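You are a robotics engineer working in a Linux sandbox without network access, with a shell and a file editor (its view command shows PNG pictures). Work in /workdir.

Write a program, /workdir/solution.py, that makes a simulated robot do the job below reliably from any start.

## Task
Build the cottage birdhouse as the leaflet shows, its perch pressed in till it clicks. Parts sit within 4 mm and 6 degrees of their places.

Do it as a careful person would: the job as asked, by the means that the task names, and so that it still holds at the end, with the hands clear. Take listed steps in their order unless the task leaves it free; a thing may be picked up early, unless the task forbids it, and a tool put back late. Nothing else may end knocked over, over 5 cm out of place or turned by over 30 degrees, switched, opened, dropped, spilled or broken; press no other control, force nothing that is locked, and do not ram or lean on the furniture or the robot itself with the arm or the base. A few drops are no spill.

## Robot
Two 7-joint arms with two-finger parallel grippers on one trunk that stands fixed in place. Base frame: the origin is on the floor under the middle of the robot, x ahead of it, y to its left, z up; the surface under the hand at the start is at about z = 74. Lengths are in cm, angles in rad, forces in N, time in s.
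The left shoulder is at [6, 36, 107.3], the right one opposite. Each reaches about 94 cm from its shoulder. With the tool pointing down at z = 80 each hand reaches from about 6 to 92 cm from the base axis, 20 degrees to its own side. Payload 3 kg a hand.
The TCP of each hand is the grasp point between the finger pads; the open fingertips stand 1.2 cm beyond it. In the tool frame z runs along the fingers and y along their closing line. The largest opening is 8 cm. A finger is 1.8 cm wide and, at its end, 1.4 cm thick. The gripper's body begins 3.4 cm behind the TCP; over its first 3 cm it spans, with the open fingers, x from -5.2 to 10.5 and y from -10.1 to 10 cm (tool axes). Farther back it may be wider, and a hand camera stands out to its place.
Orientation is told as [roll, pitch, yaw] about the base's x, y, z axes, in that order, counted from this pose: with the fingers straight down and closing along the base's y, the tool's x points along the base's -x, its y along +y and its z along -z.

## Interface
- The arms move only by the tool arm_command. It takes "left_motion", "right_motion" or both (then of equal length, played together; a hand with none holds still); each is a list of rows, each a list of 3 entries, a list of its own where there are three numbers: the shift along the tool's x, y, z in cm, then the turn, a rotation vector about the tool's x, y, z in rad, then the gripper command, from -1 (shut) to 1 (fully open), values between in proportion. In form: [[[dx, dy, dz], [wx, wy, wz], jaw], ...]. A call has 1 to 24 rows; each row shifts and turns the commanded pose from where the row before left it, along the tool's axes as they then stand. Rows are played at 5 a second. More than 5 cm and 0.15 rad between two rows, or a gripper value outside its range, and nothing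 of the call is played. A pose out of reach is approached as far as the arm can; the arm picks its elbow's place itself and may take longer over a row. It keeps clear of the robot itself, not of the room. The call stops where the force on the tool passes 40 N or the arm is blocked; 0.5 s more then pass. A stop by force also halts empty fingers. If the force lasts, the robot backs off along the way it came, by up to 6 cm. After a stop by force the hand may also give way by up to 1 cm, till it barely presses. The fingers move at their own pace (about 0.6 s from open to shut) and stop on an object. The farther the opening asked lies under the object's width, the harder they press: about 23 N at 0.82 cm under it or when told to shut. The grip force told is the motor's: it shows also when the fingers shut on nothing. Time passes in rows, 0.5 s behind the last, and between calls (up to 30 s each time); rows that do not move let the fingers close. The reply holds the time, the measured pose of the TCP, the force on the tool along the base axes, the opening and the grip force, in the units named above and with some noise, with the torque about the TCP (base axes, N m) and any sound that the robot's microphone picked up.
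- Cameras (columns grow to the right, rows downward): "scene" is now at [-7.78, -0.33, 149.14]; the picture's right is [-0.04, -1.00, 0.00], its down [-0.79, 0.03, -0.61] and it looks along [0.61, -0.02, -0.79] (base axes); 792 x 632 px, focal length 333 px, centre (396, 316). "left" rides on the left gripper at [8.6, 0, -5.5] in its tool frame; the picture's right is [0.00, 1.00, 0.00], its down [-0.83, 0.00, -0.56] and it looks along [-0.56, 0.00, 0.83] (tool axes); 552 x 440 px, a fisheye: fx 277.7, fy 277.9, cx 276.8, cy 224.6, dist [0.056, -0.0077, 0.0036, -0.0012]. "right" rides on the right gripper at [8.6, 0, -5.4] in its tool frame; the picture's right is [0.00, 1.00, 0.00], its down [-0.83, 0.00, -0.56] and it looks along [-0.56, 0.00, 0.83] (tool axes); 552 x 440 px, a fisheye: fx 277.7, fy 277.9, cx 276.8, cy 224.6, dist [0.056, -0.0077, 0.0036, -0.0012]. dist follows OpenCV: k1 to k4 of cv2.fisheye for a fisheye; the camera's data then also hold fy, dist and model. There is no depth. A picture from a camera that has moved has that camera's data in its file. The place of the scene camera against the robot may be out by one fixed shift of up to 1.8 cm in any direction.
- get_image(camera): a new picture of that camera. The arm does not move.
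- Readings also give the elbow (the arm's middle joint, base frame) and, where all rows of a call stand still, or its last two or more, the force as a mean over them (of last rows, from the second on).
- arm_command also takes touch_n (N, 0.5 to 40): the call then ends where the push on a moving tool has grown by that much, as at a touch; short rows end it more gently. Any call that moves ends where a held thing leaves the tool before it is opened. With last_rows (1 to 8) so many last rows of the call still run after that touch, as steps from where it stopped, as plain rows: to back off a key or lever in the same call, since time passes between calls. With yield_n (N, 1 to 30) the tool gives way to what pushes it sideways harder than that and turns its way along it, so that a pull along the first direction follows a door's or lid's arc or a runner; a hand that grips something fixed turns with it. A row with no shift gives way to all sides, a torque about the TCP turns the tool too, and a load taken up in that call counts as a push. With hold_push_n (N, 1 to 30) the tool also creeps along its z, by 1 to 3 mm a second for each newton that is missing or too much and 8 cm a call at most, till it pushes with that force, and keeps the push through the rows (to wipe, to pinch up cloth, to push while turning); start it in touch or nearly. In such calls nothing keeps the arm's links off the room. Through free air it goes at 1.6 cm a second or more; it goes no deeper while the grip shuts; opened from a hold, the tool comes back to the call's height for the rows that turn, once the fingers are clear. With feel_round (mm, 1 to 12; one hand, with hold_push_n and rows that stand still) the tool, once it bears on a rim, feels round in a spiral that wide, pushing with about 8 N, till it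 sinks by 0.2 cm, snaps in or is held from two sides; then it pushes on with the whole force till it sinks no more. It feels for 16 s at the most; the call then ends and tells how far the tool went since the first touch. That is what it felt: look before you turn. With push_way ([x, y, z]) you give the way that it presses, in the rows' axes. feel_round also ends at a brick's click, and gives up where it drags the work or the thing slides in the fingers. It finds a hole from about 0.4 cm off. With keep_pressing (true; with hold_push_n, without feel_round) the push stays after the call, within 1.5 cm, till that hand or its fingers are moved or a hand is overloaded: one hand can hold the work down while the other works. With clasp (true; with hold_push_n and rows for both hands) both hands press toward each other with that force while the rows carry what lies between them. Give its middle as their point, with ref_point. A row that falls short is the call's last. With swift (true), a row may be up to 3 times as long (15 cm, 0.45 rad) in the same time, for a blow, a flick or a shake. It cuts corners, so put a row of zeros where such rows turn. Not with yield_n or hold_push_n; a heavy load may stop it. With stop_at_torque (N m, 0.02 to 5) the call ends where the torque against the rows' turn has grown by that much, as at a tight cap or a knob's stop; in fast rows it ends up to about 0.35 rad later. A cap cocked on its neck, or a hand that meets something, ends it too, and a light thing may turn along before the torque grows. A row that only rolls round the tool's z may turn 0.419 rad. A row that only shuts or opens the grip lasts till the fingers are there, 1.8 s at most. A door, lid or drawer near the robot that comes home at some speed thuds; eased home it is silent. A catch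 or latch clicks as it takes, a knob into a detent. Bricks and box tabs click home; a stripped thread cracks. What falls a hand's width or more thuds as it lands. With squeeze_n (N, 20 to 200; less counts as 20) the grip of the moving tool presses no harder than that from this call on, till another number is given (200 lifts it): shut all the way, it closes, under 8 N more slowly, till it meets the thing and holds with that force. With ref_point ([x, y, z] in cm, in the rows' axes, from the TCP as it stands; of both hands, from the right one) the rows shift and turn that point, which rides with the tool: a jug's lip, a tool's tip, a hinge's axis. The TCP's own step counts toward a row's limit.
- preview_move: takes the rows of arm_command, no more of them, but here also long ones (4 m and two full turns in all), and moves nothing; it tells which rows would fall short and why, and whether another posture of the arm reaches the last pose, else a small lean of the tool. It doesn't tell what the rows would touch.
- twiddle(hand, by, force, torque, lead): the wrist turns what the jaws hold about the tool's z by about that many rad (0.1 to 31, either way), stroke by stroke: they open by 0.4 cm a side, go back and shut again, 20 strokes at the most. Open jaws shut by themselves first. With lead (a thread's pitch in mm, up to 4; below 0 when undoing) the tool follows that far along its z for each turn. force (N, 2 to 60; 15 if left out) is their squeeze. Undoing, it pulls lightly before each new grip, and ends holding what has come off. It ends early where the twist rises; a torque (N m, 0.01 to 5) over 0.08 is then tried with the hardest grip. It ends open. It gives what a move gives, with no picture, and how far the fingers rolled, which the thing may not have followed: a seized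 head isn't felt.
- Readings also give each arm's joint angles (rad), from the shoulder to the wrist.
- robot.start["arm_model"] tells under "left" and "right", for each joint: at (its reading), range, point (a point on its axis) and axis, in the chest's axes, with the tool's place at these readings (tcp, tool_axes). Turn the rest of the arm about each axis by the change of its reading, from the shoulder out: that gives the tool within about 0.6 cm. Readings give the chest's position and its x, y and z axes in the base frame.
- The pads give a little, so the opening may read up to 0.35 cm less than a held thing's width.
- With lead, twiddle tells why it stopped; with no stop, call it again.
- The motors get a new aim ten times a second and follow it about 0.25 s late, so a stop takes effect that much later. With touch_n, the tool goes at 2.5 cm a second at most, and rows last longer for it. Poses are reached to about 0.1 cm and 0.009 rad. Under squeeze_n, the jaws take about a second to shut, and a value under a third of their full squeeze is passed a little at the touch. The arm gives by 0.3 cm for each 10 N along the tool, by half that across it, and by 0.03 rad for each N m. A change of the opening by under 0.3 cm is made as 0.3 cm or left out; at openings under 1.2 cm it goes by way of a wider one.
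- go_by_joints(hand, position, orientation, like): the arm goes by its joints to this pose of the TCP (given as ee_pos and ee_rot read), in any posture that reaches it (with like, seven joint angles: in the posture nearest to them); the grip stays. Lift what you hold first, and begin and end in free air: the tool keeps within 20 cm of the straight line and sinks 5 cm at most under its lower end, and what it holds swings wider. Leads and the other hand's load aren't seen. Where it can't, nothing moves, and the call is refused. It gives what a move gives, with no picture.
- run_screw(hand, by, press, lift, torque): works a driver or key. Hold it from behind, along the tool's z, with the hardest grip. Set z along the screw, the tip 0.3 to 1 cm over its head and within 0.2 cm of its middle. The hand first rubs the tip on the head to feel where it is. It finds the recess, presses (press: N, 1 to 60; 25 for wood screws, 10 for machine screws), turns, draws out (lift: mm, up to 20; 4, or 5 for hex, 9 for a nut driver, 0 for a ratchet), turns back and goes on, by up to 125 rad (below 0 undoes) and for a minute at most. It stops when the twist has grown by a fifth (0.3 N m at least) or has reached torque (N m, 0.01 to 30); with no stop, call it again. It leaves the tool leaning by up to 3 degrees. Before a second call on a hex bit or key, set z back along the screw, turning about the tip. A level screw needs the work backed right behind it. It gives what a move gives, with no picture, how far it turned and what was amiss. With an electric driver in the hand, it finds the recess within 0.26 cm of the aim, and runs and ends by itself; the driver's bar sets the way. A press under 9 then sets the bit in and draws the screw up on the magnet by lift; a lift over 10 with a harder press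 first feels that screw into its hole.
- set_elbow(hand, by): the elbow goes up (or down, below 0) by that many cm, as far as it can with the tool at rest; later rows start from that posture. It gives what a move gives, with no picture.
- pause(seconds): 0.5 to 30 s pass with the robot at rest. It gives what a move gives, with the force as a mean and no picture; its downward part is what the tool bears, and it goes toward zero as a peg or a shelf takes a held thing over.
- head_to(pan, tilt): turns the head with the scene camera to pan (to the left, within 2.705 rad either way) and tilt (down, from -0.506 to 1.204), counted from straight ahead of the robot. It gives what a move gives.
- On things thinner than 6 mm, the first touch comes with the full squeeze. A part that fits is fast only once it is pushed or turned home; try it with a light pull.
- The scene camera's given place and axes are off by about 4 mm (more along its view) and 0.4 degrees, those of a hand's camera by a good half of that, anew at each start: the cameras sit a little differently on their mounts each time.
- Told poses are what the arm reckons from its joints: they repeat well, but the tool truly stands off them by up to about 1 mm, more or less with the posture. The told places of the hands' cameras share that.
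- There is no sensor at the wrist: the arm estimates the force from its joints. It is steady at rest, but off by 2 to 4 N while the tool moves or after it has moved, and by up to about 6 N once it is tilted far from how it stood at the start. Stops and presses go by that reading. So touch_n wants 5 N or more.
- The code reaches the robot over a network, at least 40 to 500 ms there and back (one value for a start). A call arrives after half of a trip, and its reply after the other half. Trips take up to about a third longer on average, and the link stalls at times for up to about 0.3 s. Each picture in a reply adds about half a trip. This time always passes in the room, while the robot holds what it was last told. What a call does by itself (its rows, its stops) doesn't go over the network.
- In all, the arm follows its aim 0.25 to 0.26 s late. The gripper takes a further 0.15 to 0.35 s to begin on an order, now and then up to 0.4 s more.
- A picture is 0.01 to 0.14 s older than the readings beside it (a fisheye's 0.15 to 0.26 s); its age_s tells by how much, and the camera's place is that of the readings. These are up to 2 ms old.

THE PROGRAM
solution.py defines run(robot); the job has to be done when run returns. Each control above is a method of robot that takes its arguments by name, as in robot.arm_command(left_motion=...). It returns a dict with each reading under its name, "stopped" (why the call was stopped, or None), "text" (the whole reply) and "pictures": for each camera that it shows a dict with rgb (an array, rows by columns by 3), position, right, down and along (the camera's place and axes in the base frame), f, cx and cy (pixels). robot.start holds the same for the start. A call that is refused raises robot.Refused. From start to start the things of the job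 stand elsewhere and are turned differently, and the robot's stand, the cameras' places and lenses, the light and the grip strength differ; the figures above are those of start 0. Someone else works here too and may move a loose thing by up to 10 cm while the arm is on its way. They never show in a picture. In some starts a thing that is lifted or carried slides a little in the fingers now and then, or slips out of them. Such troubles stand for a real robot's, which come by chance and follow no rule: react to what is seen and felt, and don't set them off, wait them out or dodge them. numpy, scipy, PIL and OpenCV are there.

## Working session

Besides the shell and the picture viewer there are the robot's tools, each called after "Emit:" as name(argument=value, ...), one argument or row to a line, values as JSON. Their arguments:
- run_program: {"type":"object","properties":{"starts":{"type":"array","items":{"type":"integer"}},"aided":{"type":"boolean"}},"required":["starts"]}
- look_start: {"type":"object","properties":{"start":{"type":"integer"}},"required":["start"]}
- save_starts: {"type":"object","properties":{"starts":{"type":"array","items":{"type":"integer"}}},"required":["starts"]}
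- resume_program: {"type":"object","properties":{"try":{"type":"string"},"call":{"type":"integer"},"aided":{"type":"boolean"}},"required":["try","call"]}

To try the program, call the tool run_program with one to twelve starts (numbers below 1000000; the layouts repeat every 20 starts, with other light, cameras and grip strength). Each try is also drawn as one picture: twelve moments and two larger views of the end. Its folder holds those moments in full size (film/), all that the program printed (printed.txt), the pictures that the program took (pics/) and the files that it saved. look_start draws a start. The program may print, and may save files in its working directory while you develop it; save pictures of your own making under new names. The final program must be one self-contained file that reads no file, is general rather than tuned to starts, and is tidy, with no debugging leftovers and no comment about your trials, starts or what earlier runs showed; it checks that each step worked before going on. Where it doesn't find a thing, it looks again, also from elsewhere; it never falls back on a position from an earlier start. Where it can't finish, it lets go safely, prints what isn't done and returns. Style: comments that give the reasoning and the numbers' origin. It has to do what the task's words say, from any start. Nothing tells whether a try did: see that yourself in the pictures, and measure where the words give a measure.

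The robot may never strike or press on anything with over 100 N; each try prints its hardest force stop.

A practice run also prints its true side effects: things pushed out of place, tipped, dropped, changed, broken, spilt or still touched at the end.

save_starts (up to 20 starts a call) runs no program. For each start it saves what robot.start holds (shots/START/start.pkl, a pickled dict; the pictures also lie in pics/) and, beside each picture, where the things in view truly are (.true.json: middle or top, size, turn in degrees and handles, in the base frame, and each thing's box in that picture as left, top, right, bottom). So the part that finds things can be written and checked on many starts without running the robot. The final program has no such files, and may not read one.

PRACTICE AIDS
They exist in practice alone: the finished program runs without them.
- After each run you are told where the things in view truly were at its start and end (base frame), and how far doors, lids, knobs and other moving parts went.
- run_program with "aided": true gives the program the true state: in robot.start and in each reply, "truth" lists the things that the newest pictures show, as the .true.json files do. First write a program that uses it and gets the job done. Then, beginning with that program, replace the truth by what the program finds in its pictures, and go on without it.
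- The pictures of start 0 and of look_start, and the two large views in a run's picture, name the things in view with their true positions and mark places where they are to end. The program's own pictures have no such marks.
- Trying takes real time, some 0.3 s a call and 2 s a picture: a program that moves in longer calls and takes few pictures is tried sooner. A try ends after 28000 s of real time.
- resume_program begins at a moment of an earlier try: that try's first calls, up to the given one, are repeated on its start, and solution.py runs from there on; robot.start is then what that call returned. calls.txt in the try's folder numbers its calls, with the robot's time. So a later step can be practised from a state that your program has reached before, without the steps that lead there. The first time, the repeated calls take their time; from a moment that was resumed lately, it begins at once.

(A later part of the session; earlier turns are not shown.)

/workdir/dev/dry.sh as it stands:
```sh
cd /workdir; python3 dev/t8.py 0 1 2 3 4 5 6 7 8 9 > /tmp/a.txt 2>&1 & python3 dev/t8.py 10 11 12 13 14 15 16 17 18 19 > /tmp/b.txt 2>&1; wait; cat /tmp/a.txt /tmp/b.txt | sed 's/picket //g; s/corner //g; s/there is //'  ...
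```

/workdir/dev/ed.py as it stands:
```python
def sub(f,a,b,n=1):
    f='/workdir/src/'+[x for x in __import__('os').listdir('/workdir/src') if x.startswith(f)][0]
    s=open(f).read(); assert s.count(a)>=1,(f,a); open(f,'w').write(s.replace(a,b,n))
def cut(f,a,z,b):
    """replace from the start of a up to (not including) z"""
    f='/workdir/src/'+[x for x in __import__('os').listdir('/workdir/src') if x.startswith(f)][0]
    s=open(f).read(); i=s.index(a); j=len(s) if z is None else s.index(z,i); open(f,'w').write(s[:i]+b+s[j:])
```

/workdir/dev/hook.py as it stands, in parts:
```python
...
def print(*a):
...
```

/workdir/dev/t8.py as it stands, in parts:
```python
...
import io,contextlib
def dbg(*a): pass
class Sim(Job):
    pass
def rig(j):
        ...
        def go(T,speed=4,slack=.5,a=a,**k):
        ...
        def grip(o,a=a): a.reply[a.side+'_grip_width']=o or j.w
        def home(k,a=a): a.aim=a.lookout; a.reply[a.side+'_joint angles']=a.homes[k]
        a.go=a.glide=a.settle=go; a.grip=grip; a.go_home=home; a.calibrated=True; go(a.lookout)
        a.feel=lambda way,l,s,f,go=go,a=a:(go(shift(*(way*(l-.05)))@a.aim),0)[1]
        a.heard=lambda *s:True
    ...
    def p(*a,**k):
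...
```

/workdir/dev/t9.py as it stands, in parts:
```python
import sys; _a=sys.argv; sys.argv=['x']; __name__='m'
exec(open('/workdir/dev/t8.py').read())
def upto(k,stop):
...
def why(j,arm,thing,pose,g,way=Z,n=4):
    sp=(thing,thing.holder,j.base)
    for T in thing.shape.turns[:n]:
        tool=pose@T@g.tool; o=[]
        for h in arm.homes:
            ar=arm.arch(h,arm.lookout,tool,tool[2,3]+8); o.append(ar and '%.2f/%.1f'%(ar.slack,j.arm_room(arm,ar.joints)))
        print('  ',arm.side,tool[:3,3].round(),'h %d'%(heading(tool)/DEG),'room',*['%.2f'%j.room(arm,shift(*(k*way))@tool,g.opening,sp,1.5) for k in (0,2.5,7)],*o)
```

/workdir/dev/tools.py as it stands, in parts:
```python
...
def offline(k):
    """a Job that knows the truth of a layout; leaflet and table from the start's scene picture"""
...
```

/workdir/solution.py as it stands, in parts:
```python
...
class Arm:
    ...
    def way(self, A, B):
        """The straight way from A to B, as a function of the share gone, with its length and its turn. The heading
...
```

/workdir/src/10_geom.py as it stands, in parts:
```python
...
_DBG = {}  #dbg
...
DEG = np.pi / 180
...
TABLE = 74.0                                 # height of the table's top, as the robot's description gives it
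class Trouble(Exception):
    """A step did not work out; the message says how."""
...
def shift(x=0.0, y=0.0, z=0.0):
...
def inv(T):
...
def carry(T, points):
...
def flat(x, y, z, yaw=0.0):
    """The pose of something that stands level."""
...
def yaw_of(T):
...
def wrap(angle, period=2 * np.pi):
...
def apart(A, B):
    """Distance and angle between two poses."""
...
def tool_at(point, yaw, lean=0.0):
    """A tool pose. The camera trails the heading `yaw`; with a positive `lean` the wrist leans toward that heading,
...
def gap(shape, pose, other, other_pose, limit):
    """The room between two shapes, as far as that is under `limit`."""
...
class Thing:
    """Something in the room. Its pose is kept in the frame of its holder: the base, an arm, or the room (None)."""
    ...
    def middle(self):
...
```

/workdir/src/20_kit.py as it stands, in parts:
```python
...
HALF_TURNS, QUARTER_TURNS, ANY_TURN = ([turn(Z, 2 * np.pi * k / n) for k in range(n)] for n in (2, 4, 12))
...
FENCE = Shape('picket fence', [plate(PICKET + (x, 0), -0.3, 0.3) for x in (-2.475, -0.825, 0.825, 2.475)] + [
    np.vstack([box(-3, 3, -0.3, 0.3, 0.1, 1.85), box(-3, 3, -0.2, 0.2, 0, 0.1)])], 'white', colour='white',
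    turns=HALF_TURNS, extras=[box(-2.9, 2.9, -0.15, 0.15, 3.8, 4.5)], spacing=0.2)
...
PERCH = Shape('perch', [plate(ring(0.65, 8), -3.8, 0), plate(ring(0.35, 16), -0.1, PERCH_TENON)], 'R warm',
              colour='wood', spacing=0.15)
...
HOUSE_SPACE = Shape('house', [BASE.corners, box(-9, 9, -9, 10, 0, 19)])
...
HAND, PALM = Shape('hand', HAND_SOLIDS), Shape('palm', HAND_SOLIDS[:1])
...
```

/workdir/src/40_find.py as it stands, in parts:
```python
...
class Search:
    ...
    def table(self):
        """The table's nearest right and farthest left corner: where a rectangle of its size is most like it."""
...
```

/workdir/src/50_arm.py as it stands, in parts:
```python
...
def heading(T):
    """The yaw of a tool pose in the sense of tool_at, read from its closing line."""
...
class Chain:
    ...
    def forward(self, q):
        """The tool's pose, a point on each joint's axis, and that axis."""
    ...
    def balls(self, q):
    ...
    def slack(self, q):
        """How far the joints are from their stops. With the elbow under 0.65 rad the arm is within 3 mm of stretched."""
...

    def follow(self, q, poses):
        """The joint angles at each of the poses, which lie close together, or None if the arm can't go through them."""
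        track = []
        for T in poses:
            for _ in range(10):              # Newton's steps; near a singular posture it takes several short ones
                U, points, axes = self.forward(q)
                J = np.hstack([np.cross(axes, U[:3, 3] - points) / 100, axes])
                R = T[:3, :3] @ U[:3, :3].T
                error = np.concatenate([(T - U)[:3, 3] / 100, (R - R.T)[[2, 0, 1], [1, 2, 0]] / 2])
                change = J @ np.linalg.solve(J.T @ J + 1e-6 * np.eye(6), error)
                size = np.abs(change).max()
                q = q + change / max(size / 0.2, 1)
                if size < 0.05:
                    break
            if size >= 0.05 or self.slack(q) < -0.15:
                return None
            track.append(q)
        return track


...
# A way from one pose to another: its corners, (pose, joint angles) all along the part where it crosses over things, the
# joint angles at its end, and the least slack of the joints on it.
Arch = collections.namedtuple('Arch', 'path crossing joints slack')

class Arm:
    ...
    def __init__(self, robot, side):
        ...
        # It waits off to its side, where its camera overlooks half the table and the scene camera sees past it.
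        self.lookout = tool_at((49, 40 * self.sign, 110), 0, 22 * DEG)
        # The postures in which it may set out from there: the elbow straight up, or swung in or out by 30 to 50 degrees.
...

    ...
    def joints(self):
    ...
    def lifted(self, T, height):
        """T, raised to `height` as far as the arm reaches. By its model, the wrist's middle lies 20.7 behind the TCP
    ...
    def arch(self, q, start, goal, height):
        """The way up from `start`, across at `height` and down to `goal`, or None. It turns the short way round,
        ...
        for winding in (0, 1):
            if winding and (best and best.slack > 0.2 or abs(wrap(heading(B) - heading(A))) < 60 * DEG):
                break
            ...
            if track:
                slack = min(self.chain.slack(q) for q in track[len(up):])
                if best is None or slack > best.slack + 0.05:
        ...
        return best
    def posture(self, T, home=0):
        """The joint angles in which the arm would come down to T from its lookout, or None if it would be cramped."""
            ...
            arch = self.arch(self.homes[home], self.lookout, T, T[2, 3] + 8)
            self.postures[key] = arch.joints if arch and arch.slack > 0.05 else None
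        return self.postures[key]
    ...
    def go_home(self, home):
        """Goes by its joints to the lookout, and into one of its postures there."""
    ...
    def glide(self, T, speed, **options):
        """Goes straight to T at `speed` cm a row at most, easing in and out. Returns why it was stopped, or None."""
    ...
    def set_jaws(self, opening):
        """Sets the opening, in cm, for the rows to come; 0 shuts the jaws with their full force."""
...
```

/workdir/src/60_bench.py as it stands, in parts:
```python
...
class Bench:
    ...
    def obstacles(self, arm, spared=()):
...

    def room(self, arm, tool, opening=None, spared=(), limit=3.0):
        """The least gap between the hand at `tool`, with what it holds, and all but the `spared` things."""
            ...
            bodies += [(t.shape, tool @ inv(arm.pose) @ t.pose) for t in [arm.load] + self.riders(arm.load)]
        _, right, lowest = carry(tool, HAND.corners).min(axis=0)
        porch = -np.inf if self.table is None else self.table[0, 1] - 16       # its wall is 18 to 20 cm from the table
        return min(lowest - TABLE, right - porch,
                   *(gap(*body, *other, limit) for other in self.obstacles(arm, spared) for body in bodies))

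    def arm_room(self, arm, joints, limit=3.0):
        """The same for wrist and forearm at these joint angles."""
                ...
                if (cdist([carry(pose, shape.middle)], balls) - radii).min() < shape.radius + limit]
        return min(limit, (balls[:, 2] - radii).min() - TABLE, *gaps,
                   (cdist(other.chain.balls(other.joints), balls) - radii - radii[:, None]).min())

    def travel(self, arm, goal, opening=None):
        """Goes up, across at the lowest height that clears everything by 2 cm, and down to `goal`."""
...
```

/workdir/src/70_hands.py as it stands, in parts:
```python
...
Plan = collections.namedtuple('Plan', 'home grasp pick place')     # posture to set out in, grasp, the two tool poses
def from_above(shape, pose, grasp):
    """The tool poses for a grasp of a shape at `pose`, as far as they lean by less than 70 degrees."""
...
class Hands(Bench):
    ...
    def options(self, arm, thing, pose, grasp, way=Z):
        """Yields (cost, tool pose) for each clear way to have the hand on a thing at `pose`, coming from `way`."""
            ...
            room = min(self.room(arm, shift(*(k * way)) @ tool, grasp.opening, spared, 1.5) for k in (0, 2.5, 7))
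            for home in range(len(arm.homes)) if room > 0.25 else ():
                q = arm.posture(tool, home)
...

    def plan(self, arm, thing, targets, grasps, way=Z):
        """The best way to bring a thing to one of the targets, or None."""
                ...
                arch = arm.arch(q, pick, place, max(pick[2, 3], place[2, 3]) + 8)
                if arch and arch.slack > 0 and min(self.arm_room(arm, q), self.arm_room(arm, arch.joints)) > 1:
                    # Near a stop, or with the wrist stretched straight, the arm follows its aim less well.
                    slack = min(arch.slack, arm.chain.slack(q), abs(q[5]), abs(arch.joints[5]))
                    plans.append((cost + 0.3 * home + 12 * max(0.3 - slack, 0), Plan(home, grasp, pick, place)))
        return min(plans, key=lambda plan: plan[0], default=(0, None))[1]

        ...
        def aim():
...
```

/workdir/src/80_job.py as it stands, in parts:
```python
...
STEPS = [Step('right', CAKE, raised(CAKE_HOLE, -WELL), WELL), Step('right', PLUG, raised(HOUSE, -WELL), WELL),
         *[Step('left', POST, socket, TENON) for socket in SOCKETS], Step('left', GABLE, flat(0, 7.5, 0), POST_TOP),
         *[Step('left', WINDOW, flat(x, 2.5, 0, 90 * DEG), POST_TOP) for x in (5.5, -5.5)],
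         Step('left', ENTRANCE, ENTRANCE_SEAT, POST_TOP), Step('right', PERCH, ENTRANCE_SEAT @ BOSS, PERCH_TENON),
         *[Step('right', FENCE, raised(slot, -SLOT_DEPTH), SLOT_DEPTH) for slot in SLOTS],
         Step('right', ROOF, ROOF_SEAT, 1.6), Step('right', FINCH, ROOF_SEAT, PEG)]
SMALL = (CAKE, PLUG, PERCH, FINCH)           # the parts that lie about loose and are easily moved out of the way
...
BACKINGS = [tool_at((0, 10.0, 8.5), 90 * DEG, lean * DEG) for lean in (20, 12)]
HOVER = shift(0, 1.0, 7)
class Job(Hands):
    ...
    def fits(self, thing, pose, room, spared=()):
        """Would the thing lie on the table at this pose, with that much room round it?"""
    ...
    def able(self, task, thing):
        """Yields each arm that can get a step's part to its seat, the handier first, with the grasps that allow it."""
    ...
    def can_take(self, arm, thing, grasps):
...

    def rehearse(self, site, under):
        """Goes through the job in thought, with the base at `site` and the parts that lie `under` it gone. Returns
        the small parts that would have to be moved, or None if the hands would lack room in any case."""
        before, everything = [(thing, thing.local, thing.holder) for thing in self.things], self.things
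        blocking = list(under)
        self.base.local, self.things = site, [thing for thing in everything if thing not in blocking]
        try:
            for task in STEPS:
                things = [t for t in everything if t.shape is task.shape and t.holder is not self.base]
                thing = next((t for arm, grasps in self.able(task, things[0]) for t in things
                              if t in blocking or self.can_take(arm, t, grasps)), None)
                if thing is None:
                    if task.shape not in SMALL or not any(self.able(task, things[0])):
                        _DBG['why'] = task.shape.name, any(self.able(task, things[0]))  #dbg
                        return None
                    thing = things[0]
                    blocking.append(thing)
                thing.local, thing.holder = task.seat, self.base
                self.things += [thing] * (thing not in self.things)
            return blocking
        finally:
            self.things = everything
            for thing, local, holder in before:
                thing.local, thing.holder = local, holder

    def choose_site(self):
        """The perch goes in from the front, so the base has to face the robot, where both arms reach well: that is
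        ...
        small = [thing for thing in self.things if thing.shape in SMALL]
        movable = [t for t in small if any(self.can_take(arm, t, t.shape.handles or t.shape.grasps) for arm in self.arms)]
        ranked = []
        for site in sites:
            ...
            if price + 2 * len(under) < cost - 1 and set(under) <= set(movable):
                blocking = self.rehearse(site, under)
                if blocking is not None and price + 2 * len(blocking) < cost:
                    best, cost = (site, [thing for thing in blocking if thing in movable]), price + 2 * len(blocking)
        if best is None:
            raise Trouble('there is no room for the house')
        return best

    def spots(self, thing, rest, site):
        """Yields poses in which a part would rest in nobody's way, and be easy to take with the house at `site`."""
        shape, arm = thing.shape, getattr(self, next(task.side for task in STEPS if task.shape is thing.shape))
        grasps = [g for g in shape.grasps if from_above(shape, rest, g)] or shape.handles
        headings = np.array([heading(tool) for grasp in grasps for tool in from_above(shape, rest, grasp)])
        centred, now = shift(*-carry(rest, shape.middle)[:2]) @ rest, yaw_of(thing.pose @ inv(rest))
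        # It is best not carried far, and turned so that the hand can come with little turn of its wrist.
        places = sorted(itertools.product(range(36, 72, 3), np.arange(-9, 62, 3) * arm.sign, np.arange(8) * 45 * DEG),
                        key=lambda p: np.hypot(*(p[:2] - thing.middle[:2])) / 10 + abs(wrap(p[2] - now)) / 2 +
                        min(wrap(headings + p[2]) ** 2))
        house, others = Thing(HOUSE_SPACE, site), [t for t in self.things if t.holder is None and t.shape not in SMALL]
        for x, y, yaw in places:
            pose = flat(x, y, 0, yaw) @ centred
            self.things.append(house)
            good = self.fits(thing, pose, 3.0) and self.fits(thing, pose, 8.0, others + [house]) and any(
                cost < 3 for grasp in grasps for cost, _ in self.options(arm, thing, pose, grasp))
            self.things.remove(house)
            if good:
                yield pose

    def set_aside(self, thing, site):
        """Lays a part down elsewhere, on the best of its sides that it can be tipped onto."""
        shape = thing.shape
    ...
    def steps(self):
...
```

```bash
cd /workdir && python3 - <<'E'
exec(open('dev/ed.py').read())
sub('50_','''    def follow(self, q, poses):''','''    def strain(self, q):
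        """Near a stop, or with the wrist stretched straight, the arm follows its aim less well. This is a price for it."""
        return 12 * max(0.3 - self.slack(q), 0.4 - abs(q[5]), 0)

    def follow(self, q, poses):''')
cut('70_','''            for home in range(len(arm.homes)) if room > 0.25 else ():''','    def plan(','''            costs = []
            for home in range(len(arm.homes)) if room > 0.25 else ():
                q = arm.posture(tool, home)
                if q is not None and self.arm_room(arm, q) > 1:
                    costs.append(np.sum((q - arm.homes[home]) ** 2) / 4 + (home > 0) + arm.chain.strain(q))
                    if arm.chain.strain(q) < 1:
                        break
            if costs:
                failures = sum(np.less(apart(tool, T), (2.0, 0.3)).all() for T in self.failures)
                yield min(costs) + 3 * (1.5 - room + failures), tool

''')
cut('70_','''                    # Near a stop, or with''','''        return min(plans''','''                    strain = max(12 * (0.3 - arch.slack), arm.chain.strain(q), arm.chain.strain(arch.joints))
                    plans.append((cost + 0.3 * home + strain, Plan(home, grasp, pick, place)))
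''')
cut('80_','    def rehearse(','    def choose_site','''    def rehearse(self, site, under):
        """Goes through the job in thought, with the base at `site` and the parts that lie `under` it gone. Returns the
        small parts to be moved first and those to be moved at their turn, or None if the hands would lack room."""
        before, everything = [(thing, thing.local, thing.holder) for thing in self.things], self.things
        first, later = list(under), []
        self.base.local, self.things = site, [thing for thing in everything if thing not in under]
        try:
            for task in STEPS:
                things = [t for t in everything if t.shape is task.shape and t.holder is not self.base]
                thing = next((t for arm, grasps in self.able(task, things[0]) for t in things
                              if t in under or self.can_take(arm, t, grasps)), None)
                if thing is None:
                    thing = things[0]
                    if task.shape not in SMALL or not any(self.able(task, thing)):
                        _DBG['why'] = task.shape.name, any(self.able(task, things[0]))  #dbg
                        return None
                    (later if self.can_move(thing) else first).append(thing)
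                thing.local, thing.holder = task.seat, self.base
                self.things += [thing] * (thing not in self.things)
            return first, later
        finally:
            self.things = everything
            for thing, local, holder in before:
                thing.local, thing.holder = local, holder

''')
sub('80_','''    def rehearse(''','''    def can_move(self, thing):
        return any(self.can_take(arm, thing, thing.shape.handles or thing.shape.grasps) for arm in self.arms)

    def rehearse(''')
sub('80_','''        movable = [t for t in small if any(self.can_take(arm, t, t.shape.handles or t.shape.grasps) for arm in self.arms)]
''','''        movable = [thing for thing in small if self.can_move(thing)]
''')
cut('80_','''                blocking = self.rehearse(site, under)''','''        if best is None''','''                moves = self.rehearse(site, under)
                if moves and price + 2 * sum(map(len, moves)) < cost:
                    best, cost = (site, [t for t in moves[0] if t in movable]), price + 2 * sum(map(len, moves))
''')
cut('80_','    def spots(','    def set_aside','''    def spots(self, thing, rest, site):
        """Yields poses in which a part would rest in nobody's way, and be easy to take with the house at `site`."""
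        shape, house = thing.shape, Thing(HOUSE_SPACE, site)
        grasps = [g for g in shape.grasps if from_above(shape, rest, g)] or shape.handles
        headings = np.array([heading(tool) for grasp in grasps for tool in from_above(shape, rest, grasp)])
        centred, now = shift(*-carry(rest, shape.middle)[:2]) @ rest, yaw_of(thing.pose @ inv(rest))
        # It is best not carried far, and turned so that the hand can come with little turn of its wrist.
        places = sorted(itertools.product(range(36, 76, 3), range(-75, 76, 3), np.arange(8) * 45 * DEG),
                        key=lambda p: np.hypot(*(p[:2] - thing.middle[:2])) / 10 + abs(wrap(p[2] - now)) / 2 +
                        min(wrap(headings + p[2]) ** 2))
        large = [other for other in self.things if other.shape not in SMALL] + [house]
        # If it can be helped, it leaves room for the hand round the other small parts, too.
        for (room, elbow_room, limit), (x, y, yaw) in itertools.product(((3.0, 8.0, 3), (2.0, 4.0, 9)), places[:2500]):
            pose, arm = flat(x, y, 0, yaw) @ centred, self.left if y > 10 else self.right
            self.things.append(house)
            good = self.fits(thing, pose, room) and self.fits(thing, pose, elbow_room, large) and any(
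                cost < limit for grasp in grasps for cost, _ in self.options(arm, thing, pose, grasp))
            self.things.remove(house)
            if good:
                yield pose

''')
E
time bash dev/dry.sh
```

```text
0: site [52.  0.] -90 ['finch'] 2s 
1: site [52. -4.] -90 [] 6s [perch: left] 
2: site [52. -4.] -90 [] 2s (perch slack -0.00) 
3: site [ 54. -10.] -90 ['finch'] 2s [finch: left] 
4: site [52. -2.] -90 ['perch'] 2s 
5: site [52. -2.] -90 [] 4s 
6: site [52. -2.] -90 ['perch'] 2s (perch slack -0.10) 
7: site [54. -2.] -90 ['finch', 'perch'] 2s FAIL perch no clear way for the right hand None
8: site [54. -2.] -90 ['finch'] 3s [perch: left] 
9: site [52. -2.] -90 ['perch'] 2s 
10: site [52. -2.] -90 [] 6s 
11: site [52. -4.] -90 [] 2s 
12: site [52.  2.] -90 ['finch'] 4s 
13: site [52. -2.] -90 ['finch', 'perch'] 2s FAIL finch no clear way for the right hand None
14: site [52. -6.] -90 ['perch'] 6s FAIL fence 2 kinematics None
15: site [52. -2.] -90 ['finch', 'perch'] 2s FAIL perch no clear way for the right hand None
16: site [52. -2.] -90 [] 6s 
17: site [ 52. -14.] -90 ['perch'] 7s FAIL window wall 1 no clear way for the left hand ('window wall', True)
18: site [52. -2.] -90 ['perch'] 2s [finch: left] 
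19: site [52. -2.] -90 [] 2s 
real	1m37.382s
user	3m3.150s
sys	0m0.157s
```

```bash
cd /workdir && cat > /tmp/q.py <<'E'
exec(open('/workdir/dev/t9.py').read())
import traceback
for k,st in ((7,'perch'),(13,'finch'),(14,'fence 2'),(17,'window wall 1')):
    j=upto(k,st); act=[a for n,a in j.steps() if st in n][0]
    tr=j.travel
    def t(arm,goal,opening=None):
        j.last=arm,arm.aim,arm.joints,goal; tr(arm,goal,opening)
    j.travel=t
    try: act()
    except Trouble as e:
        arm,A,q,B=j.last; print(k,e,[l.strip() for l in traceback.format_exc().split('\n') if 'in ' in l and 'File' in l][-3:],'\n',j.g.home,A[:3,3],round(heading(A)/DEG),q,'->',B[:3,3],round(heading(B)/DEG),'now',arm.aim[:3,3],arm.joints)
        for h in (86,90,94,98,102,106,110,116):
            ar=arm.arch(q,A,B,h)
            print('   ',h,ar and ('%.2f'%ar.slack,len(ar.path),'%.1f'%j.room(arm,ar.path[0]),'%.1f'%min(j.room(arm,T) for T,_ in ar.crossing),'%.1f'%min(j.arm_room(arm,q) for _,q in ar.crossing),ar.joints.round(2)))
E
python3 /tmp/q.py | cut -c1-250
```

```text
site [54. -2.] -90 ['finch', 'perch'] 2s 7 there is no clear way for the right hand ['File "/workdir/src/70_hands.py", line 70, in seize', 'File "/tmp/q.py", line 7, in t', 'File "/workdir/src/60_bench.py", line 210, in travel'] 
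 1 [ 49. -40. 110.] 0 [-1.369 -0.378  1.161  2.092  0.234  1.589 -0.342] -> [45.  15.9 82.6] 90 now [ 49. -40. 110.] [-1.369 -0.378  1.161  2.092  0.234  1.589 -0.342]
    86 ('0.25', 2, '3.0', '0.9', '3.0', array([-1.76, -1.26,  2.46,  0.9 ,  0.19,  1.78, -0.7 ]))
    90 ('0.23', 2, '3.0', '1.9', '3.0', array([-1.76, -1.27,  2.44,  0.88,  0.2 ,  1.78, -0.71]))
    94 ('0.22', 2, '3.0', '-0.4', '3.0', array([-1.75, -1.27,  2.43,  0.88,  0.22,  1.78, -0.71]))
    98 ('0.15', 2, '3.0', '-1.6', '3.0', array([-1.75, -1.28,  2.41,  0.88,  0.23,  1.79, -0.72]))
    102 ('0.15', 2, '3.0', '-1.6', '3.0', array([-1.75, -1.28,  2.41,  0.88,  0.23,  1.79, -0.72]))
    106 ('0.15', 3, '3.0', '-1.6', '3.0', array([-1.74, -1.28,  2.4 ,  0.88,  0.24,  1.79, -0.72]))
    110 ('0.15', 3, '3.0', '-1.8', '3.0', array([-1.74, -1.29,  2.39,  0.88,  0.26,  1.79, -0.73]))
    116 ('0.15', 3, '3.0', '-1.5', '3.0', array([-1.73, -1.3 ,  2.36,  0.88,  0.28,  1.79, -0.74]))
site [52. -2.] -90 ['finch', 'perch'] 2s 13 there is no clear way for the right hand ['File "/workdir/src/70_hands.py", line 70, in seize', 'File "/tmp/q.py", line 7, in t', 'File "/workdir/src/60_bench.py", line 210, in travel'] 
 1 [ 49. -40. 110.] 0 [-1.368 -0.378  1.16   2.093  0.234  1.589 -0.342] -> [41.911 16.221 82.6  ] 90 now [ 49. -40. 110.] [-1.368 -0.378  1.16   2.093  0.234  1.589 -0.342]
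    86 ('0.38', 2, '3.0', '-0.4', '3.0', array([-1.67, -1.2 ,  2.44,  1.03,  0.21,  1.74, -0.68]))
    90 ('0.37', 2, '3.0', '0.2', '3.0', array([-1.67, -1.21,  2.42,  1.02,  0.23,  1.74, -0.69]))
    94 ('0.36', 2, '3.0', '0.4', '3.0', array([-1.66, -1.22,  2.41,  1.02,  0.24,  1.74, -0.7 ]))
    98 ('0.31', 2, '3.0', '0.2', '3.0', array([-1.65, -1.23,  2.39,  1.02,  0.25,  1.75, -0.7 ]))
    102 ('0.22', 2, '3.0', '1.0', '3.0', array([-1.65, -1.23,  2.38,  1.02,  0.27,  1.75, -0.71]))
    106 ('0.15', 2, '3.0', '0.5', '3.0', array([-1.64, -1.24,  2.37,  1.02,  0.27,  1.75, -0.71]))
    110 ('0.15', 3, '3.0', '0.5', '3.0', array([-1.64, -1.24,  2.36,  1.01,  0.29,  1.75, -0.72]))
    116 ('0.15', 3, '3.0', '0.5', '3.0', array([-1.63, -1.25,  2.33,  1.01,  0.31,  1.76, -0.73]))
site [52. -6.] -90 ['perch'] 6s 14 kinematics ['File "/workdir/src/80_job.py", line 192, in fit', 'File "/workdir/src/70_hands.py", line 187, in insert', 'File "<string>", line 11, in go'] 
 4 [ 59.799 -39.791  82.1  ] 179 [ 1.954 -1.449 -1.716  1.867 -1.278  1.67  -2.469] -> [43.7 -0.  83.7] 0 now [43.7 -0.  83.7] [ 2.973 -0.518 -2.239  2.339 -1.378  0.607  1.843]
    86 ('0.25', 2, '3.0', '-0.5', '3.0', array([ 2.56, -1.28, -1.73,  2.34, -1.82,  1.32,  1.82]))
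    90 ('0.22', 2, '3.0', '-0.5', '3.0', array([ 2.61, -1.05, -1.82,  2.34, -1.71,  1.12,  1.86]))
    94 ('0.15', 2, '3.0', '0.4', '3.0', array([ 2.71, -0.8 , -1.95,  2.33, -1.57,  0.89,  1.87]))
    98 ('-0.04', 2, '3.0', '1.8', '3.0', array([ 2.9 , -0.57, -2.16,  2.34, -1.42,  0.66,  1.85]))
    102 ('0.47', 2, '3.0', '3.0', '3.0', array([ 1.6 ,  0.44, -0.74,  2.47,  0.09,  0.13,  0.85]))
    106 ('0.51', 2, '3.0', '3.0', '3.0', array([ 1.55,  0.42, -0.71,  2.47, -0.04,  0.12,  0.95]))
    110 ('0.56', 2, '3.0', '3.0', '3.0', array([ 1.46,  0.4 , -0.66,  2.47, -0.22,  0.13,  1.09]))
    116 ('0.57', 2, '3.0', '3.0', '3.0', array([ 1.36,  0.37, -0.58,  2.46, -0.4 ,  0.15,  1.23]))
site [ 52. -14.] -90 ['perch'] 7s 17 there is no clear way for the left hand ['File "/workdir/src/70_hands.py", line 185, in insert', 'File "/tmp/q.py", line 7, in t', 'File "/workdir/src/60_bench.py", line 210, in travel'] 
 0 [40.631  4.453 87.   ] -78 [ 0.426  0.142  0.302  2.507 -0.087  0.5   -0.56 ] -> [ 54.5 -19.5  99. ] 180 now [40.631  4.453 87.   ] [ 0.426  0.142  0.302  2.507 -0.087  0.5   -0.56 ]
    86 ('0.62', 2, '1.1', '-0.2', '3.0', array([ 0.5 ,  0.74,  0.52,  1.27, -0.37,  1.22, -2.11]))
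    90 ('0.62', 2, '2.1', '-0.2', '3.0', array([ 0.51,  0.74,  0.5 ,  1.27, -0.35,  1.22, -2.12]))
    94 ('0.62', 2, '3.0', '0.3', '3.0', array([ 0.52,  0.73,  0.48,  1.27, -0.34,  1.21, -2.13]))
    98 ('0.62', 2, '3.0', '1.0', '3.0', array([ 0.53,  0.73,  0.46,  1.27, -0.32,  1.21, -2.13]))
    102 ('0.58', 2, '3.0', '0.3', '3.0', array([ 0.55,  0.73,  0.44,  1.28, -0.31,  1.21, -2.14]))
    106 ('0.50', 2, '3.0', '0.3', '3.0', array([ 0.56,  0.72,  0.43,  1.28, -0.3 ,  1.21, -2.14]))
    110 ('0.39', 2, '3.0', '0.3', '3.0', array([ 0.57,  0.72,  0.42,  1.28, -0.29,  1.2 , -2.15]))
    116 ('0.16', 3, '3.0', '0.3', '3.0', array([ 0.57,  0.72,  0.42,  1.28, -0.29,  1.2 , -2.15]))
```

```bash
cd /workdir && cat > /tmp/q.py <<'E'
exec(open('/workdir/dev/tools.py').read())
print([tuple(offline(k).table[0].astype(int).tolist()) for k in range(20)])
j=offline(7)
for a in j.arms:
    for q in a.homes: print(a.side,a.chain.forward(q)[1][3].round(),a.chain.balls(q)[-1].round())
ims=[cv2.resize(cv2.imread(f'shots/{k}/pics/000_scene.png'),None,fx=.65,fy=.65) for k in (7,12)]
cv2.imwrite('view/a.png',np.hstack(ims))
E
python3 /tmp/q.py | cut -c1-350
```

```text
[(27, -62), (26, -73), (22, -68), (32, -73), (32, -57), (37, -68), (36, -58), (41, -63), (32, -67), (36, -68), (32, -68), (27, -72), (36, -57), (36, -67), (36, -72), (36, -58), (36, -62), (32, -72), (27, -58), (36, -68)]
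left [ 10.  36. 140.] [ 14.  37. 147.]
left [ 12.  26. 138.] [ 16.  24. 145.]
left [ 10.  49. 137.] [ 14.  52. 144.]
left [ 13.  21. 135.] [ 18.  18. 142.]
left [ 12.  55. 133.] [ 15.  59. 140.]
right [ 10. -36. 140.] [ 14. -37. 147.]
right [ 12. -26. 138.] [ 16. -24. 145.]
right [ 10. -49. 137.] [ 14. -52. 144.]
right [ 13. -21. 135.] [ 18. -18. 142.]
right [ 12. -55. 133.] [ 15. -59. 140.]
```

View /workdir/view/a.png

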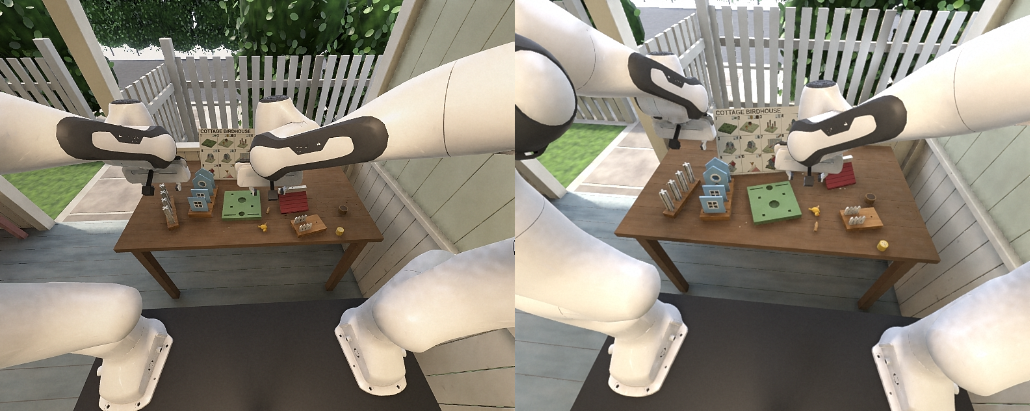

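```bash
cd /workdir && python3 - <<'E'
exec(open('dev/ed.py').read())
sub('50_',"""tool_at((49, 40 * self.sign, 110), 0, 22 * DEG)""","""tool_at((47, 46 * self.sign, 110), -15 * DEG * self.sign, 22 * DEG)""")
sub('50_',"""# joint angles at its end, and the least slack of the joints on it.
Arch = collections.namedtuple('Arch', 'path crossing joints slack')""","""# joint angles at its end, and the strain on the joints.
Arch = collections.namedtuple('Arch', 'path crossing joints strain')""")
sub('50_',"""best and best.slack > 0.2 or""","""best and best.strain < 1.2 or""")
cut('50_',"""                slack = min(self.chain.slack(q) for q in track[len(up):])""","        return best","""                strain = max(12 * (0.3 - min(map(self.chain.slack, track[len(up):]))), self.chain.strain(track[-1]))
                if best is None or strain < best.strain - 0.6:
                    best = Arch(path, list(zip(across, track[len(up):])), track[-1], strain)
""")
sub('50_',"""arch and arch.slack > 0.05 else""","""arch and arch.strain < 3 else""")
cut('70_',"""                if arch and arch.slack > 0 and""","        return min(plans","""                if self.arm_room(arm, q) > 1:                      # without a direct way it can go by its lookout
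                    strain = arch.strain if arch and self.arm_room(arm, arch.joints) > 1 else 6
                    plans.append((cost + 0.3 * home + max(strain, arm.chain.strain(q)), Plan(home, grasp, pick, place)))
""")
sub('60_',"""        _, right, lowest = carry(tool, HAND.corners).min(axis=0)
        porch = -np.inf if self.table is None else self.table[0, 1] - 16       # its wall is 18 to 20 cm from the table
        return min(lowest - TABLE, right - porch,
                   *(gap(*body, *other, limit) for other in self.obstacles(arm, spared) for body in bodies))
""","""        return min(self.headroom(carry(tool, HAND.corners)).min(),
                   *(gap(*body, *other, limit) for other in self.obstacles(arm, spared) for body in bodies))
""")
sub('60_',"""    def room(self, arm""","""    def headroom(self, points):
        \"\"\"How far points are from the table's top and from the porch's wall, which is 18 to 20 cm to its right.\"\"\"
        return np.minimum(points[:, 2] - TABLE, points[:, 1] - (-70 if self.table is None else self.table[0, 1] - 16))

    def room(self, arm""")
sub('60_',"(balls[:, 2] - radii).min() - TABLE,","(self.headroom(balls) - radii).min(),")
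cut('60_',"    def travel(",None,'''    def way(self, arm, joints, start, goal, opening=None):
        """The lowest arch that clears everything by 2 cm, or a higher one if that spares the joints; else None."""
        best = None
        # From high up it comes down to 8 cm over the goal on the way, as the arm reaches farther there.
        for height in np.arange(max(min(start[2, 3], goal[2, 3] + 8), goal[2, 3]), 124, 2.0):
            arch = arm.arch(joints, start, goal, height)
            if arch and (best is None or arch.strain < best.strain - 0.6) and self.room(arm, arch.path[0], opening) > 2 \\
                    and all(self.room(arm, T, opening) > 2 and self.arm_room(arm, q) > 1.5 for T, q in arch.crossing):
                best = arch
                if best.strain < 2:
                    break
        return best

    def follow(self, arm, arch, goal, opening=None):
        arm.go(arch.path[0], slack=1.5)
        if opening is not None:
            arm.set_jaws(opening)
        for T in arch.path[1:]:
            arm.go(T, slack=1.5)
        arm.go(goal)
        dbg('joints', (arm.joints - arch.joints).round(2), round(arch.strain, 2)) if np.abs(arm.joints - arch.joints).max() > .25 else 0  #dbg

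    def travel(self, arm, goal, opening=None):
        """Goes up, across and down to `goal`; if need be by way of the lookout, where it can change its posture."""
        arch = self.way(arm, arm.joints, arm.aim, goal, opening)
        if (arch is None or arch.strain > 3.6) and arm.load is not self.base:
            ways = [self.way(arm, q, arm.lookout, goal, opening) for q in arm.homes]
            strains = [way.strain if way else np.inf for way in ways]
            if min(strains) < (arch.strain - 1 if arch else np.inf):
                dbg('detour', arch and arch.strain, strains)  #dbg
                self.park(arm, int(np.argmin(strains)))
                arch = self.way(arm, arm.joints, arm.aim, goal, opening)
        if arch is None:
            raise Trouble(f'there is no clear way for the {arm.side} hand')
        self.follow(arm, arch, goal, opening)

    def park(self, arm, home=0):
        """Takes a hand to its lookout. Turning to and fro lets the elbow wander, so that is set right there, too."""
        if max(apart(arm.aim, arm.lookout)) > 0.2:
            arch = self.way(arm, arm.joints, arm.aim, arm.lookout)
            try:
                if arch:
                    self.follow(arm, arch, arm.lookout)
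            except Dropped:
                raise
            except Trouble:
                arch = None
            if arch is None:                 # no straight way leads out of this posture, but one by the joints does
                arm.glide(arm.lifted(arm.aim, 112), 2.0, touch_n=10)
        if max(apart(arm.aim, arm.lookout)) > 0.2 or np.abs(arm.joints - arm.homes[home]).max() > 0.2:
            arm.go_home(home)
''')
sub('60_',"and arm.load is not self.base:","and not (arm.load and arm.load is self.base):")
s=open('dev/t9.py').read().replace("'%.2f/%.1f'%(ar.slack,","'%.1f/%.1f'%(ar.strain,"); open('dev/t9.py','w').write(s)
s=open('dev/t8.py').read().replace("def dbg(*a): pass","def dbg(*a):\n    if a[0]=='detour': print('detour',end=' ')"); 
s=s.replace("def home(k,a=a): a.aim=a.lookout; a.reply[a.side+'_joint angles']=a.homes[k]","def home(k,a=a):\n            if apart(a.aim,a.lookout)[0]>1: print('jump',end=' ')\n            a.aim=a.lookout; a.reply[a.side+'_joint angles']=a.homes[k]; go(a.lookout,a=a)")
s=s.replace("def home(k,a=a):","def home(k,a=a,go=go):")
open('dev/t8.py','w').write(s)
E
time bash dev/dry.sh
```

```text
0: site [52.  0.] -90 ['finch'] 2s detour 
1: site [52. -4.] -90 [] 6s [perch: left] 
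2: site [52. -4.] -90 [] 2s [perch: left] 
3: site [ 54. -10.] -90 ['finch'] 2s (fence 2 slack 0.02) [finch: left] 
4: site [52. -2.] -90 ['perch'] 2s detour 
5: site [52. -2.] -90 [] 4s 
6: site [52. -2.] -90 ['perch'] 2s FAIL fence 1 kinematics None
7: site [54. -2.] -90 ['finch', 'perch'] 2s [finch: left] 
8: site [54. -2.] -90 ['finch'] 4s [perch: left] 
9: site [52. -2.] -90 ['perch'] 2s 
10: site [52. -2.] -90 [] 6s 
11: site [52. -4.] -90 [] 2s 
12: site [52.  2.] -90 ['finch'] 5s detour 
13: site [52. -2.] -90 ['finch', 'perch'] 2s FAIL finch no clear way for the right hand None
14: site [52. -6.] -90 ['perch'] 6s jump (roof slack -0.12) 
15: site [52. -2.] -90 ['finch', 'perch'] 2s detour [finch: left] 
16: site [52. -2.] -90 [] 6s detour 
17: site [ 52. -14.] -90 ['perch'] 7s jump 
18: site [52. -2.] -90 ['perch'] 2s detour [finch: left] 
19: site [52. -2.] -90 [] 2s 
real	1m54.565s
user	3m24.386s
sys	0m0.147s
```

```bash
cd /workdir && cat > /tmp/q.py <<'E'
exec(open('/workdir/dev/t9.py').read())
import traceback
for k,st in ((6,'fence 1'),(13,'finch'),(14,'roof'),(17,'window wall 1')):
    j=upto(k,st); act=[a for n,a in j.steps() if st in n][0]
    tr=j.follow
    def t(arm,arch,goal,opening=None):
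        Q=np.array([q for _,q in arch.crossing]); q0=arm.joints; A=arm.aim
        try: tr(arm,arch,goal,opening)
        finally: print('  ',arm.side,A[:3,3].round(),round(heading(A)/DEG),'->',goal[:3,3].round(),round(heading(goal)/DEG),'h',arch.path[0][2,3].round(),'strain %.1f'%arch.strain,'step %.2f'%(np.abs(np.diff(Q,axis=0)).max() if len(Q)>1 else 0),'dev %.2f'%np.abs(arm.joints-arch.joints).max(),arm.joints.round(1))
    j.follow=t; tv=j.travel
    def t2(arm,goal,opening=None):
        j.last=arm,goal; tv(arm,goal,opening)
    j.travel=t2
    try: act()
    except Trouble as e:
        print(k,e); arm,B=j.last; print(B[:3,3],heading(B)/DEG,j.g.home)
        if k==13:
          for h in (86,90,94,98,102,106,110,116):
            ar=arm.arch(arm.joints,arm.aim,B,h)
            print('   ',h,ar and ('%.2f'%ar.strain,len(ar.path),'%.1f'%j.room(arm,ar.path[0]),'%.1f'%min(j.room(arm,T) for T,_ in ar.crossing),'%.1f'%min(j.arm_room(arm,q) for _,q in ar.crossing),ar.joints.round(2)))
E
python3 /tmp/q.py | cut -c1-250
```

```text
site [52. -2.] -90 ['perch'] 2s Traceback (most recent call last):
  File "/tmp/q.py", line 4, in <module>
    j=upto(k,st); act=[a for n,a in j.steps() if st in n][0]
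  File "<string>", line 8, in upto
  File "/workdir/src/60_bench.py", line 250, in park
    arm.glide(arm.lifted(arm.aim, 112), 2.0, touch_n=10)
    ~~~~~~~~~^^^^^^^^^^^^^^^^^^^^^^^^^^^^^^^^^^^^^^^^^^^
  File "<string>", line 12, in go
m.Trouble: kinematics
```

```bash
cd /workdir && cat > /tmp/q.py <<'E'
exec(open('/workdir/dev/t9.py').read())
import traceback
for k,st0,st in ((6,'perch','fence 1'),(13,'finch','finch'),(14,'fence 2','roof'),(17,'gable','window wall 1')):
    j=upto(k,st0); acts=[a for n,a in j.steps() if st in n or st0 in n]
    tr=j.follow; print()
    def t(arm,arch,goal,opening=None):
        Q=np.array([q for _,q in arch.crossing]); q0=arm.joints; A=arm.aim
        try: tr(arm,arch,goal,opening)
        finally: print('  ',arm.side,A[:3,3].round(),round(heading(A)/DEG),'->',goal[:3,3].round(),round(heading(goal)/DEG),'h',arch.path[0][2,3].round(),'strain %.1f'%arch.strain,'step %.2f'%(np.abs(np.diff(Q,axis=0)).max() if len(Q)>1 else 0),'dev %.2f'%np.abs(arm.joints-arch.joints).max(),arm.joints.round(1))
    j.follow=t; tv=j.way
    def t2(arm,q,A,B,opening=None):
        r=tv(arm,q,A,B,opening)
        if r is None and A is not arm.lookout or r is None and q is arm.homes[0]:
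          print('noway',arm.side,A[:3,3].round(),B[:3,3].round(),round(heading(B)/DEG),q.round(2))
          for h in (86,94,102,110,116):
            ar=arm.arch(q,A,B,h)
            print('   ',h,ar and ('%.2f'%ar.strain,len(ar.path),'%.1f'%j.room(arm,ar.path[0]),'%.1f'%min(j.room(arm,T) for T,_ in ar.crossing),'%.1f'%min(j.arm_room(arm,q) for _,q in ar.crossing),ar.joints.round(2)))
        return r
    j.way=t2
    try:
        for act in acts: act()
    except Trouble as e: print(k,e)
E
python3 /tmp/q.py | cut -c1-200
```

```text
site [52. -2.] -90 ['perch'] 2s 
   right [ 47. -46. 110.] 15 -> [43. 21. 83.] 0 h 110.0 strain 0.4 step 0.27 dev 0.01 [-1.9 -1.3  2.3  0.9  1.3  1.9  0.5]
   right [43. 21. 77.] 0 -> [42. -2. 83.] 180 h 93.0 strain 2.9 step 0.27 dev 0.00 [-1.1 -0.9  2.2  2.2  2.6 -0.2  2. ]
   left [ 47.  46. 110.] -15 -> [63. -2. 92.] 0 h 110.0 strain 0.0 step 0.21 dev 0.01 [ 0.3  0.8  0.4  1.3 -0.1  1.4  0.6]
   left [63. -2. 94.] 0 -> [ 47.  46. 110.] -15 h 110.0 strain 0.0 step 0.20 dev 0.01 [-0.3 -0.2  0.1  2.2 -0.1  1.5 -0.4]
noway right [43. -2. 83.] [ 47. -46. 110.] 15 [-1.14 -0.93  2.23  2.16  2.58 -0.16  1.95]
    86 ('0.58', 3, '1.8', '2.5', '3.0', array([-1.11, -0.29,  0.87,  2.16,  0.02,  1.5 , -0.57]))
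    94 ('0.27', 3, '3.0', '3.0', '3.0', array([-0.53, -0.19,  0.34,  2.16, -0.11,  1.51, -0.44]))
    102 None
    110 None
    116 None
6 kinematics
site [52. -2.] -90 ['finch', 'perch'] 2s 
noway right [ 47. -46. 110.] [42. 16. 83.] 90 [-0.07 -0.18 -0.09  2.16 -0.17  1.52 -0.38]
    86 ('0.00', 2, '3.0', '-0.7', '3.0', array([ 0.88,  1.12,  0.37,  0.99, -0.62,  1.84, -0.31]))
    94 ('0.00', 2, '3.0', '0.6', '3.0', array([ 0.87,  1.13,  0.4 ,  0.99, -0.64,  1.84, -0.3 ]))
    102 ('1.45', 2, '3.0', '-0.3', '3.0', array([ 0.86,  1.13,  0.42,  0.99, -0.66,  1.85, -0.29]))
    110 ('2.27', 3, '3.0', '0.2', '3.0', array([ 0.85,  1.13,  0.44,  0.99, -0.67,  1.86, -0.29]))
    116 ('2.29', 3, '3.0', '0.2', '3.0', array([ 0.84,  1.14,  0.45,  0.98, -0.68,  1.86, -0.29]))
13 there is no clear way for the right hand
site [52. -6.] -90 ['perch'] 6s 
   right [ 47. -46. 110.] 15 -> [ 60. -40.  87.] 179 h 110.0 strain 0.1 step 0.19 dev 0.00 [ 1.9 -1.4 -1.6  1.9 -1.2  1.7 -2.5]
   right [ 60. -40.  82.] 179 -> [44.  0. 84.] 0 h 104.0 strain 3.3 step 0.33 dev 0.01 [ 1.6  0.4 -0.7  2.5  0.1  0.1  0.8]
noway right [44.  0. 86.] [ 47. -46. 110.] 15 [ 1.68  0.4  -0.83  2.48  0.07  0.17  0.86]
    86 ('0.00', 2, '1.8', '1.5', '3.0', array([ 1.28, -0.67, -1.19,  2.12, -0.61,  1.74,  0.07]))
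    94 ('4.29', 2, '3.0', '3.0', '3.0', array([ 2.66,  0.19, -2.84,  2.16, -0.11,  1.51, -0.44]))
    102 None
    110 None
    116 None
jump    right [ 47. -46. 110.] 15 -> [ 78. -50.  90.] -25 h 110.0 strain 0.0 step 0.17 dev 0.00 [-0.1  0.7 -0.1  1.4  0.1  1.   0.2]
   right [ 78. -50.  84.] -25 -> [54. -6. 99.] 0 h 105.0 strain 0.0 step 0.14 dev 0.01 [ 0.4  0.2  0.2  2.1 -0.   0.9  0.6]
site [ 52. -14.] -90 ['perch'] 7s 
   left [ 47.  46. 110.] -15 -> [58.  8. 96.] -78 h 110.0 strain 0.0 step 0.10 dev 0.00 [ 0.1  0.3  0.4  2.  -0.1  0.9 -0.8]
   left [58.  8. 91.] -78 -> [ 60. -14. 103.] -90 h 103.0 strain 0.0 step 0.20 dev 0.01 [ 0.4  0.7  0.5  1.2 -0.3  1.3 -0.7]
   left [ 60. -14.  96.] -90 -> [ 47.  46. 110.] -15 h 110.0 strain 0.0 step 0.18 dev 0.01 [-0.2 -0.2  0.   2.2 -0.2  1.5 -0.4]
   left [ 47.  46. 110.] -15 -> [41.  4. 92.] -78 h 110.0 strain 0.0 step 0.08 dev 0.00 [ 0.3  0.   0.4  2.5 -0.   0.6 -0.6]
   left [41.  4. 87.] -78 -> [ 55. -20.  99.] 180 h 101.0 strain 0.0 step 0.22 dev 0.02 [ 0.5  0.7  0.5  1.3 -0.4  1.2 -2.1]
```

```bash
cd /workdir && cat > /tmp/q.py <<'E'
exec(open('/workdir/dev/t9.py').read())
j=offline(9); j.least=9; rig(j); j.things=[j.base]
def st(arm,T):
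    r=[arm.arch(h,arm.lookout,T,T[2,3]+8) for h in arm.homes]
    return [min(a.strain,9.9) if a else 9.9 for a in r]
for y in (2,-4,-10):
  for x in (50,52,54,56,58,60):
    B=flat(x,y,76.2,-90*DEG); o=[]
    for nm,arm,Ts in (('perch',j.right,[B@STEPS[10].seat@PERCH.grasps[0].tool]),('f1',j.right,[B@STEPS[11].seat@T@FENCE.grasps[0].tool for T in HALF_TURNS]),('f2',j.right,[B@STEPS[12].seat@T@FENCE.grasps[0].tool for T in HALF_TURNS]),('back',j.left,[B@HOVER@BACKINGS[0]]),('back12',j.left,[B@HOVER@BACKINGS[1]])):
        T=min(Ts,key=lambda T:abs(heading(T))); s=st(arm,T); o.append('%s %.1f/%.1f'%(nm,s[0],min(s)))
    print(x,y,*o)
E
python3 /tmp/q.py | cut -c1-200
```

```text
50 2 perch 0.0/0.0 f1 2.5/0.0 f2 0.9/0.0 back 0.0/0.0 back12 0.0/0.0
52 2 perch 0.0/0.0 f1 1.7/0.0 f2 0.1/0.0 back 0.0/0.0 back12 0.0/0.0
54 2 perch 0.0/0.0 f1 1.4/0.0 f2 0.0/0.0 back 0.0/0.0 back12 0.0/0.0
56 2 perch 0.0/0.0 f1 1.7/0.0 f2 0.0/0.0 back 0.0/0.0 back12 0.0/0.0
58 2 perch 0.0/0.0 f1 2.0/0.0 f2 0.0/0.0 back 1.5/1.5 back12 0.0/0.0
60 2 perch 0.0/0.0 f1 2.2/0.0 f2 0.1/0.0 back 3.5/3.5 back12 0.2/0.2
50 -4 perch 0.0/0.0 f1 3.1/0.0 f2 1.7/0.0 back 0.0/0.0 back12 0.0/0.0
52 -4 perch 0.0/0.0 f1 2.5/0.0 f2 0.9/0.0 back 0.0/0.0 back12 0.0/0.0
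54 -4 perch 0.0/0.0 f1 1.9/0.0 f2 0.6/0.0 back 0.6/0.6 back12 0.0/0.0
56 -4 perch 0.0/0.0 f1 2.4/0.0 f2 0.9/0.0 back 1.7/1.7 back12 0.0/0.0
58 -4 perch 0.0/0.0 f1 2.9/0.0 f2 1.1/0.0 back 9.9/9.9 back12 1.6/1.6
60 -4 perch 0.0/0.0 f1 3.2/0.0 f2 1.2/0.0 back 9.9/9.9 back12 3.5/3.5
50 -10 perch 0.0/0.0 f1 2.5/0.2 f2 2.5/0.0 back 0.5/0.5 back12 0.0/0.0
52 -10 perch 0.0/0.0 f1 2.8/0.0 f2 1.7/0.0 back 1.7/1.7 back12 0.0/0.0
54 -10 perch 0.0/0.0 f1 2.3/0.0 f2 1.4/0.0 back 9.9/9.9 back12 1.8/1.8
56 -10 perch 0.0/0.0 f1 3.0/0.0 f2 1.7/0.0 back 9.9/9.9 back12 3.0/3.0
58 -10 perch 0.0/0.0 f1 3.6/0.0 f2 2.0/0.0 back 9.9/9.9 back12 9.9/9.9
60 -10 perch 0.0/0.0 f1 4.2/0.0 f2 2.2/0.0 back 9.9/9.9 back12 9.9/9.9
```

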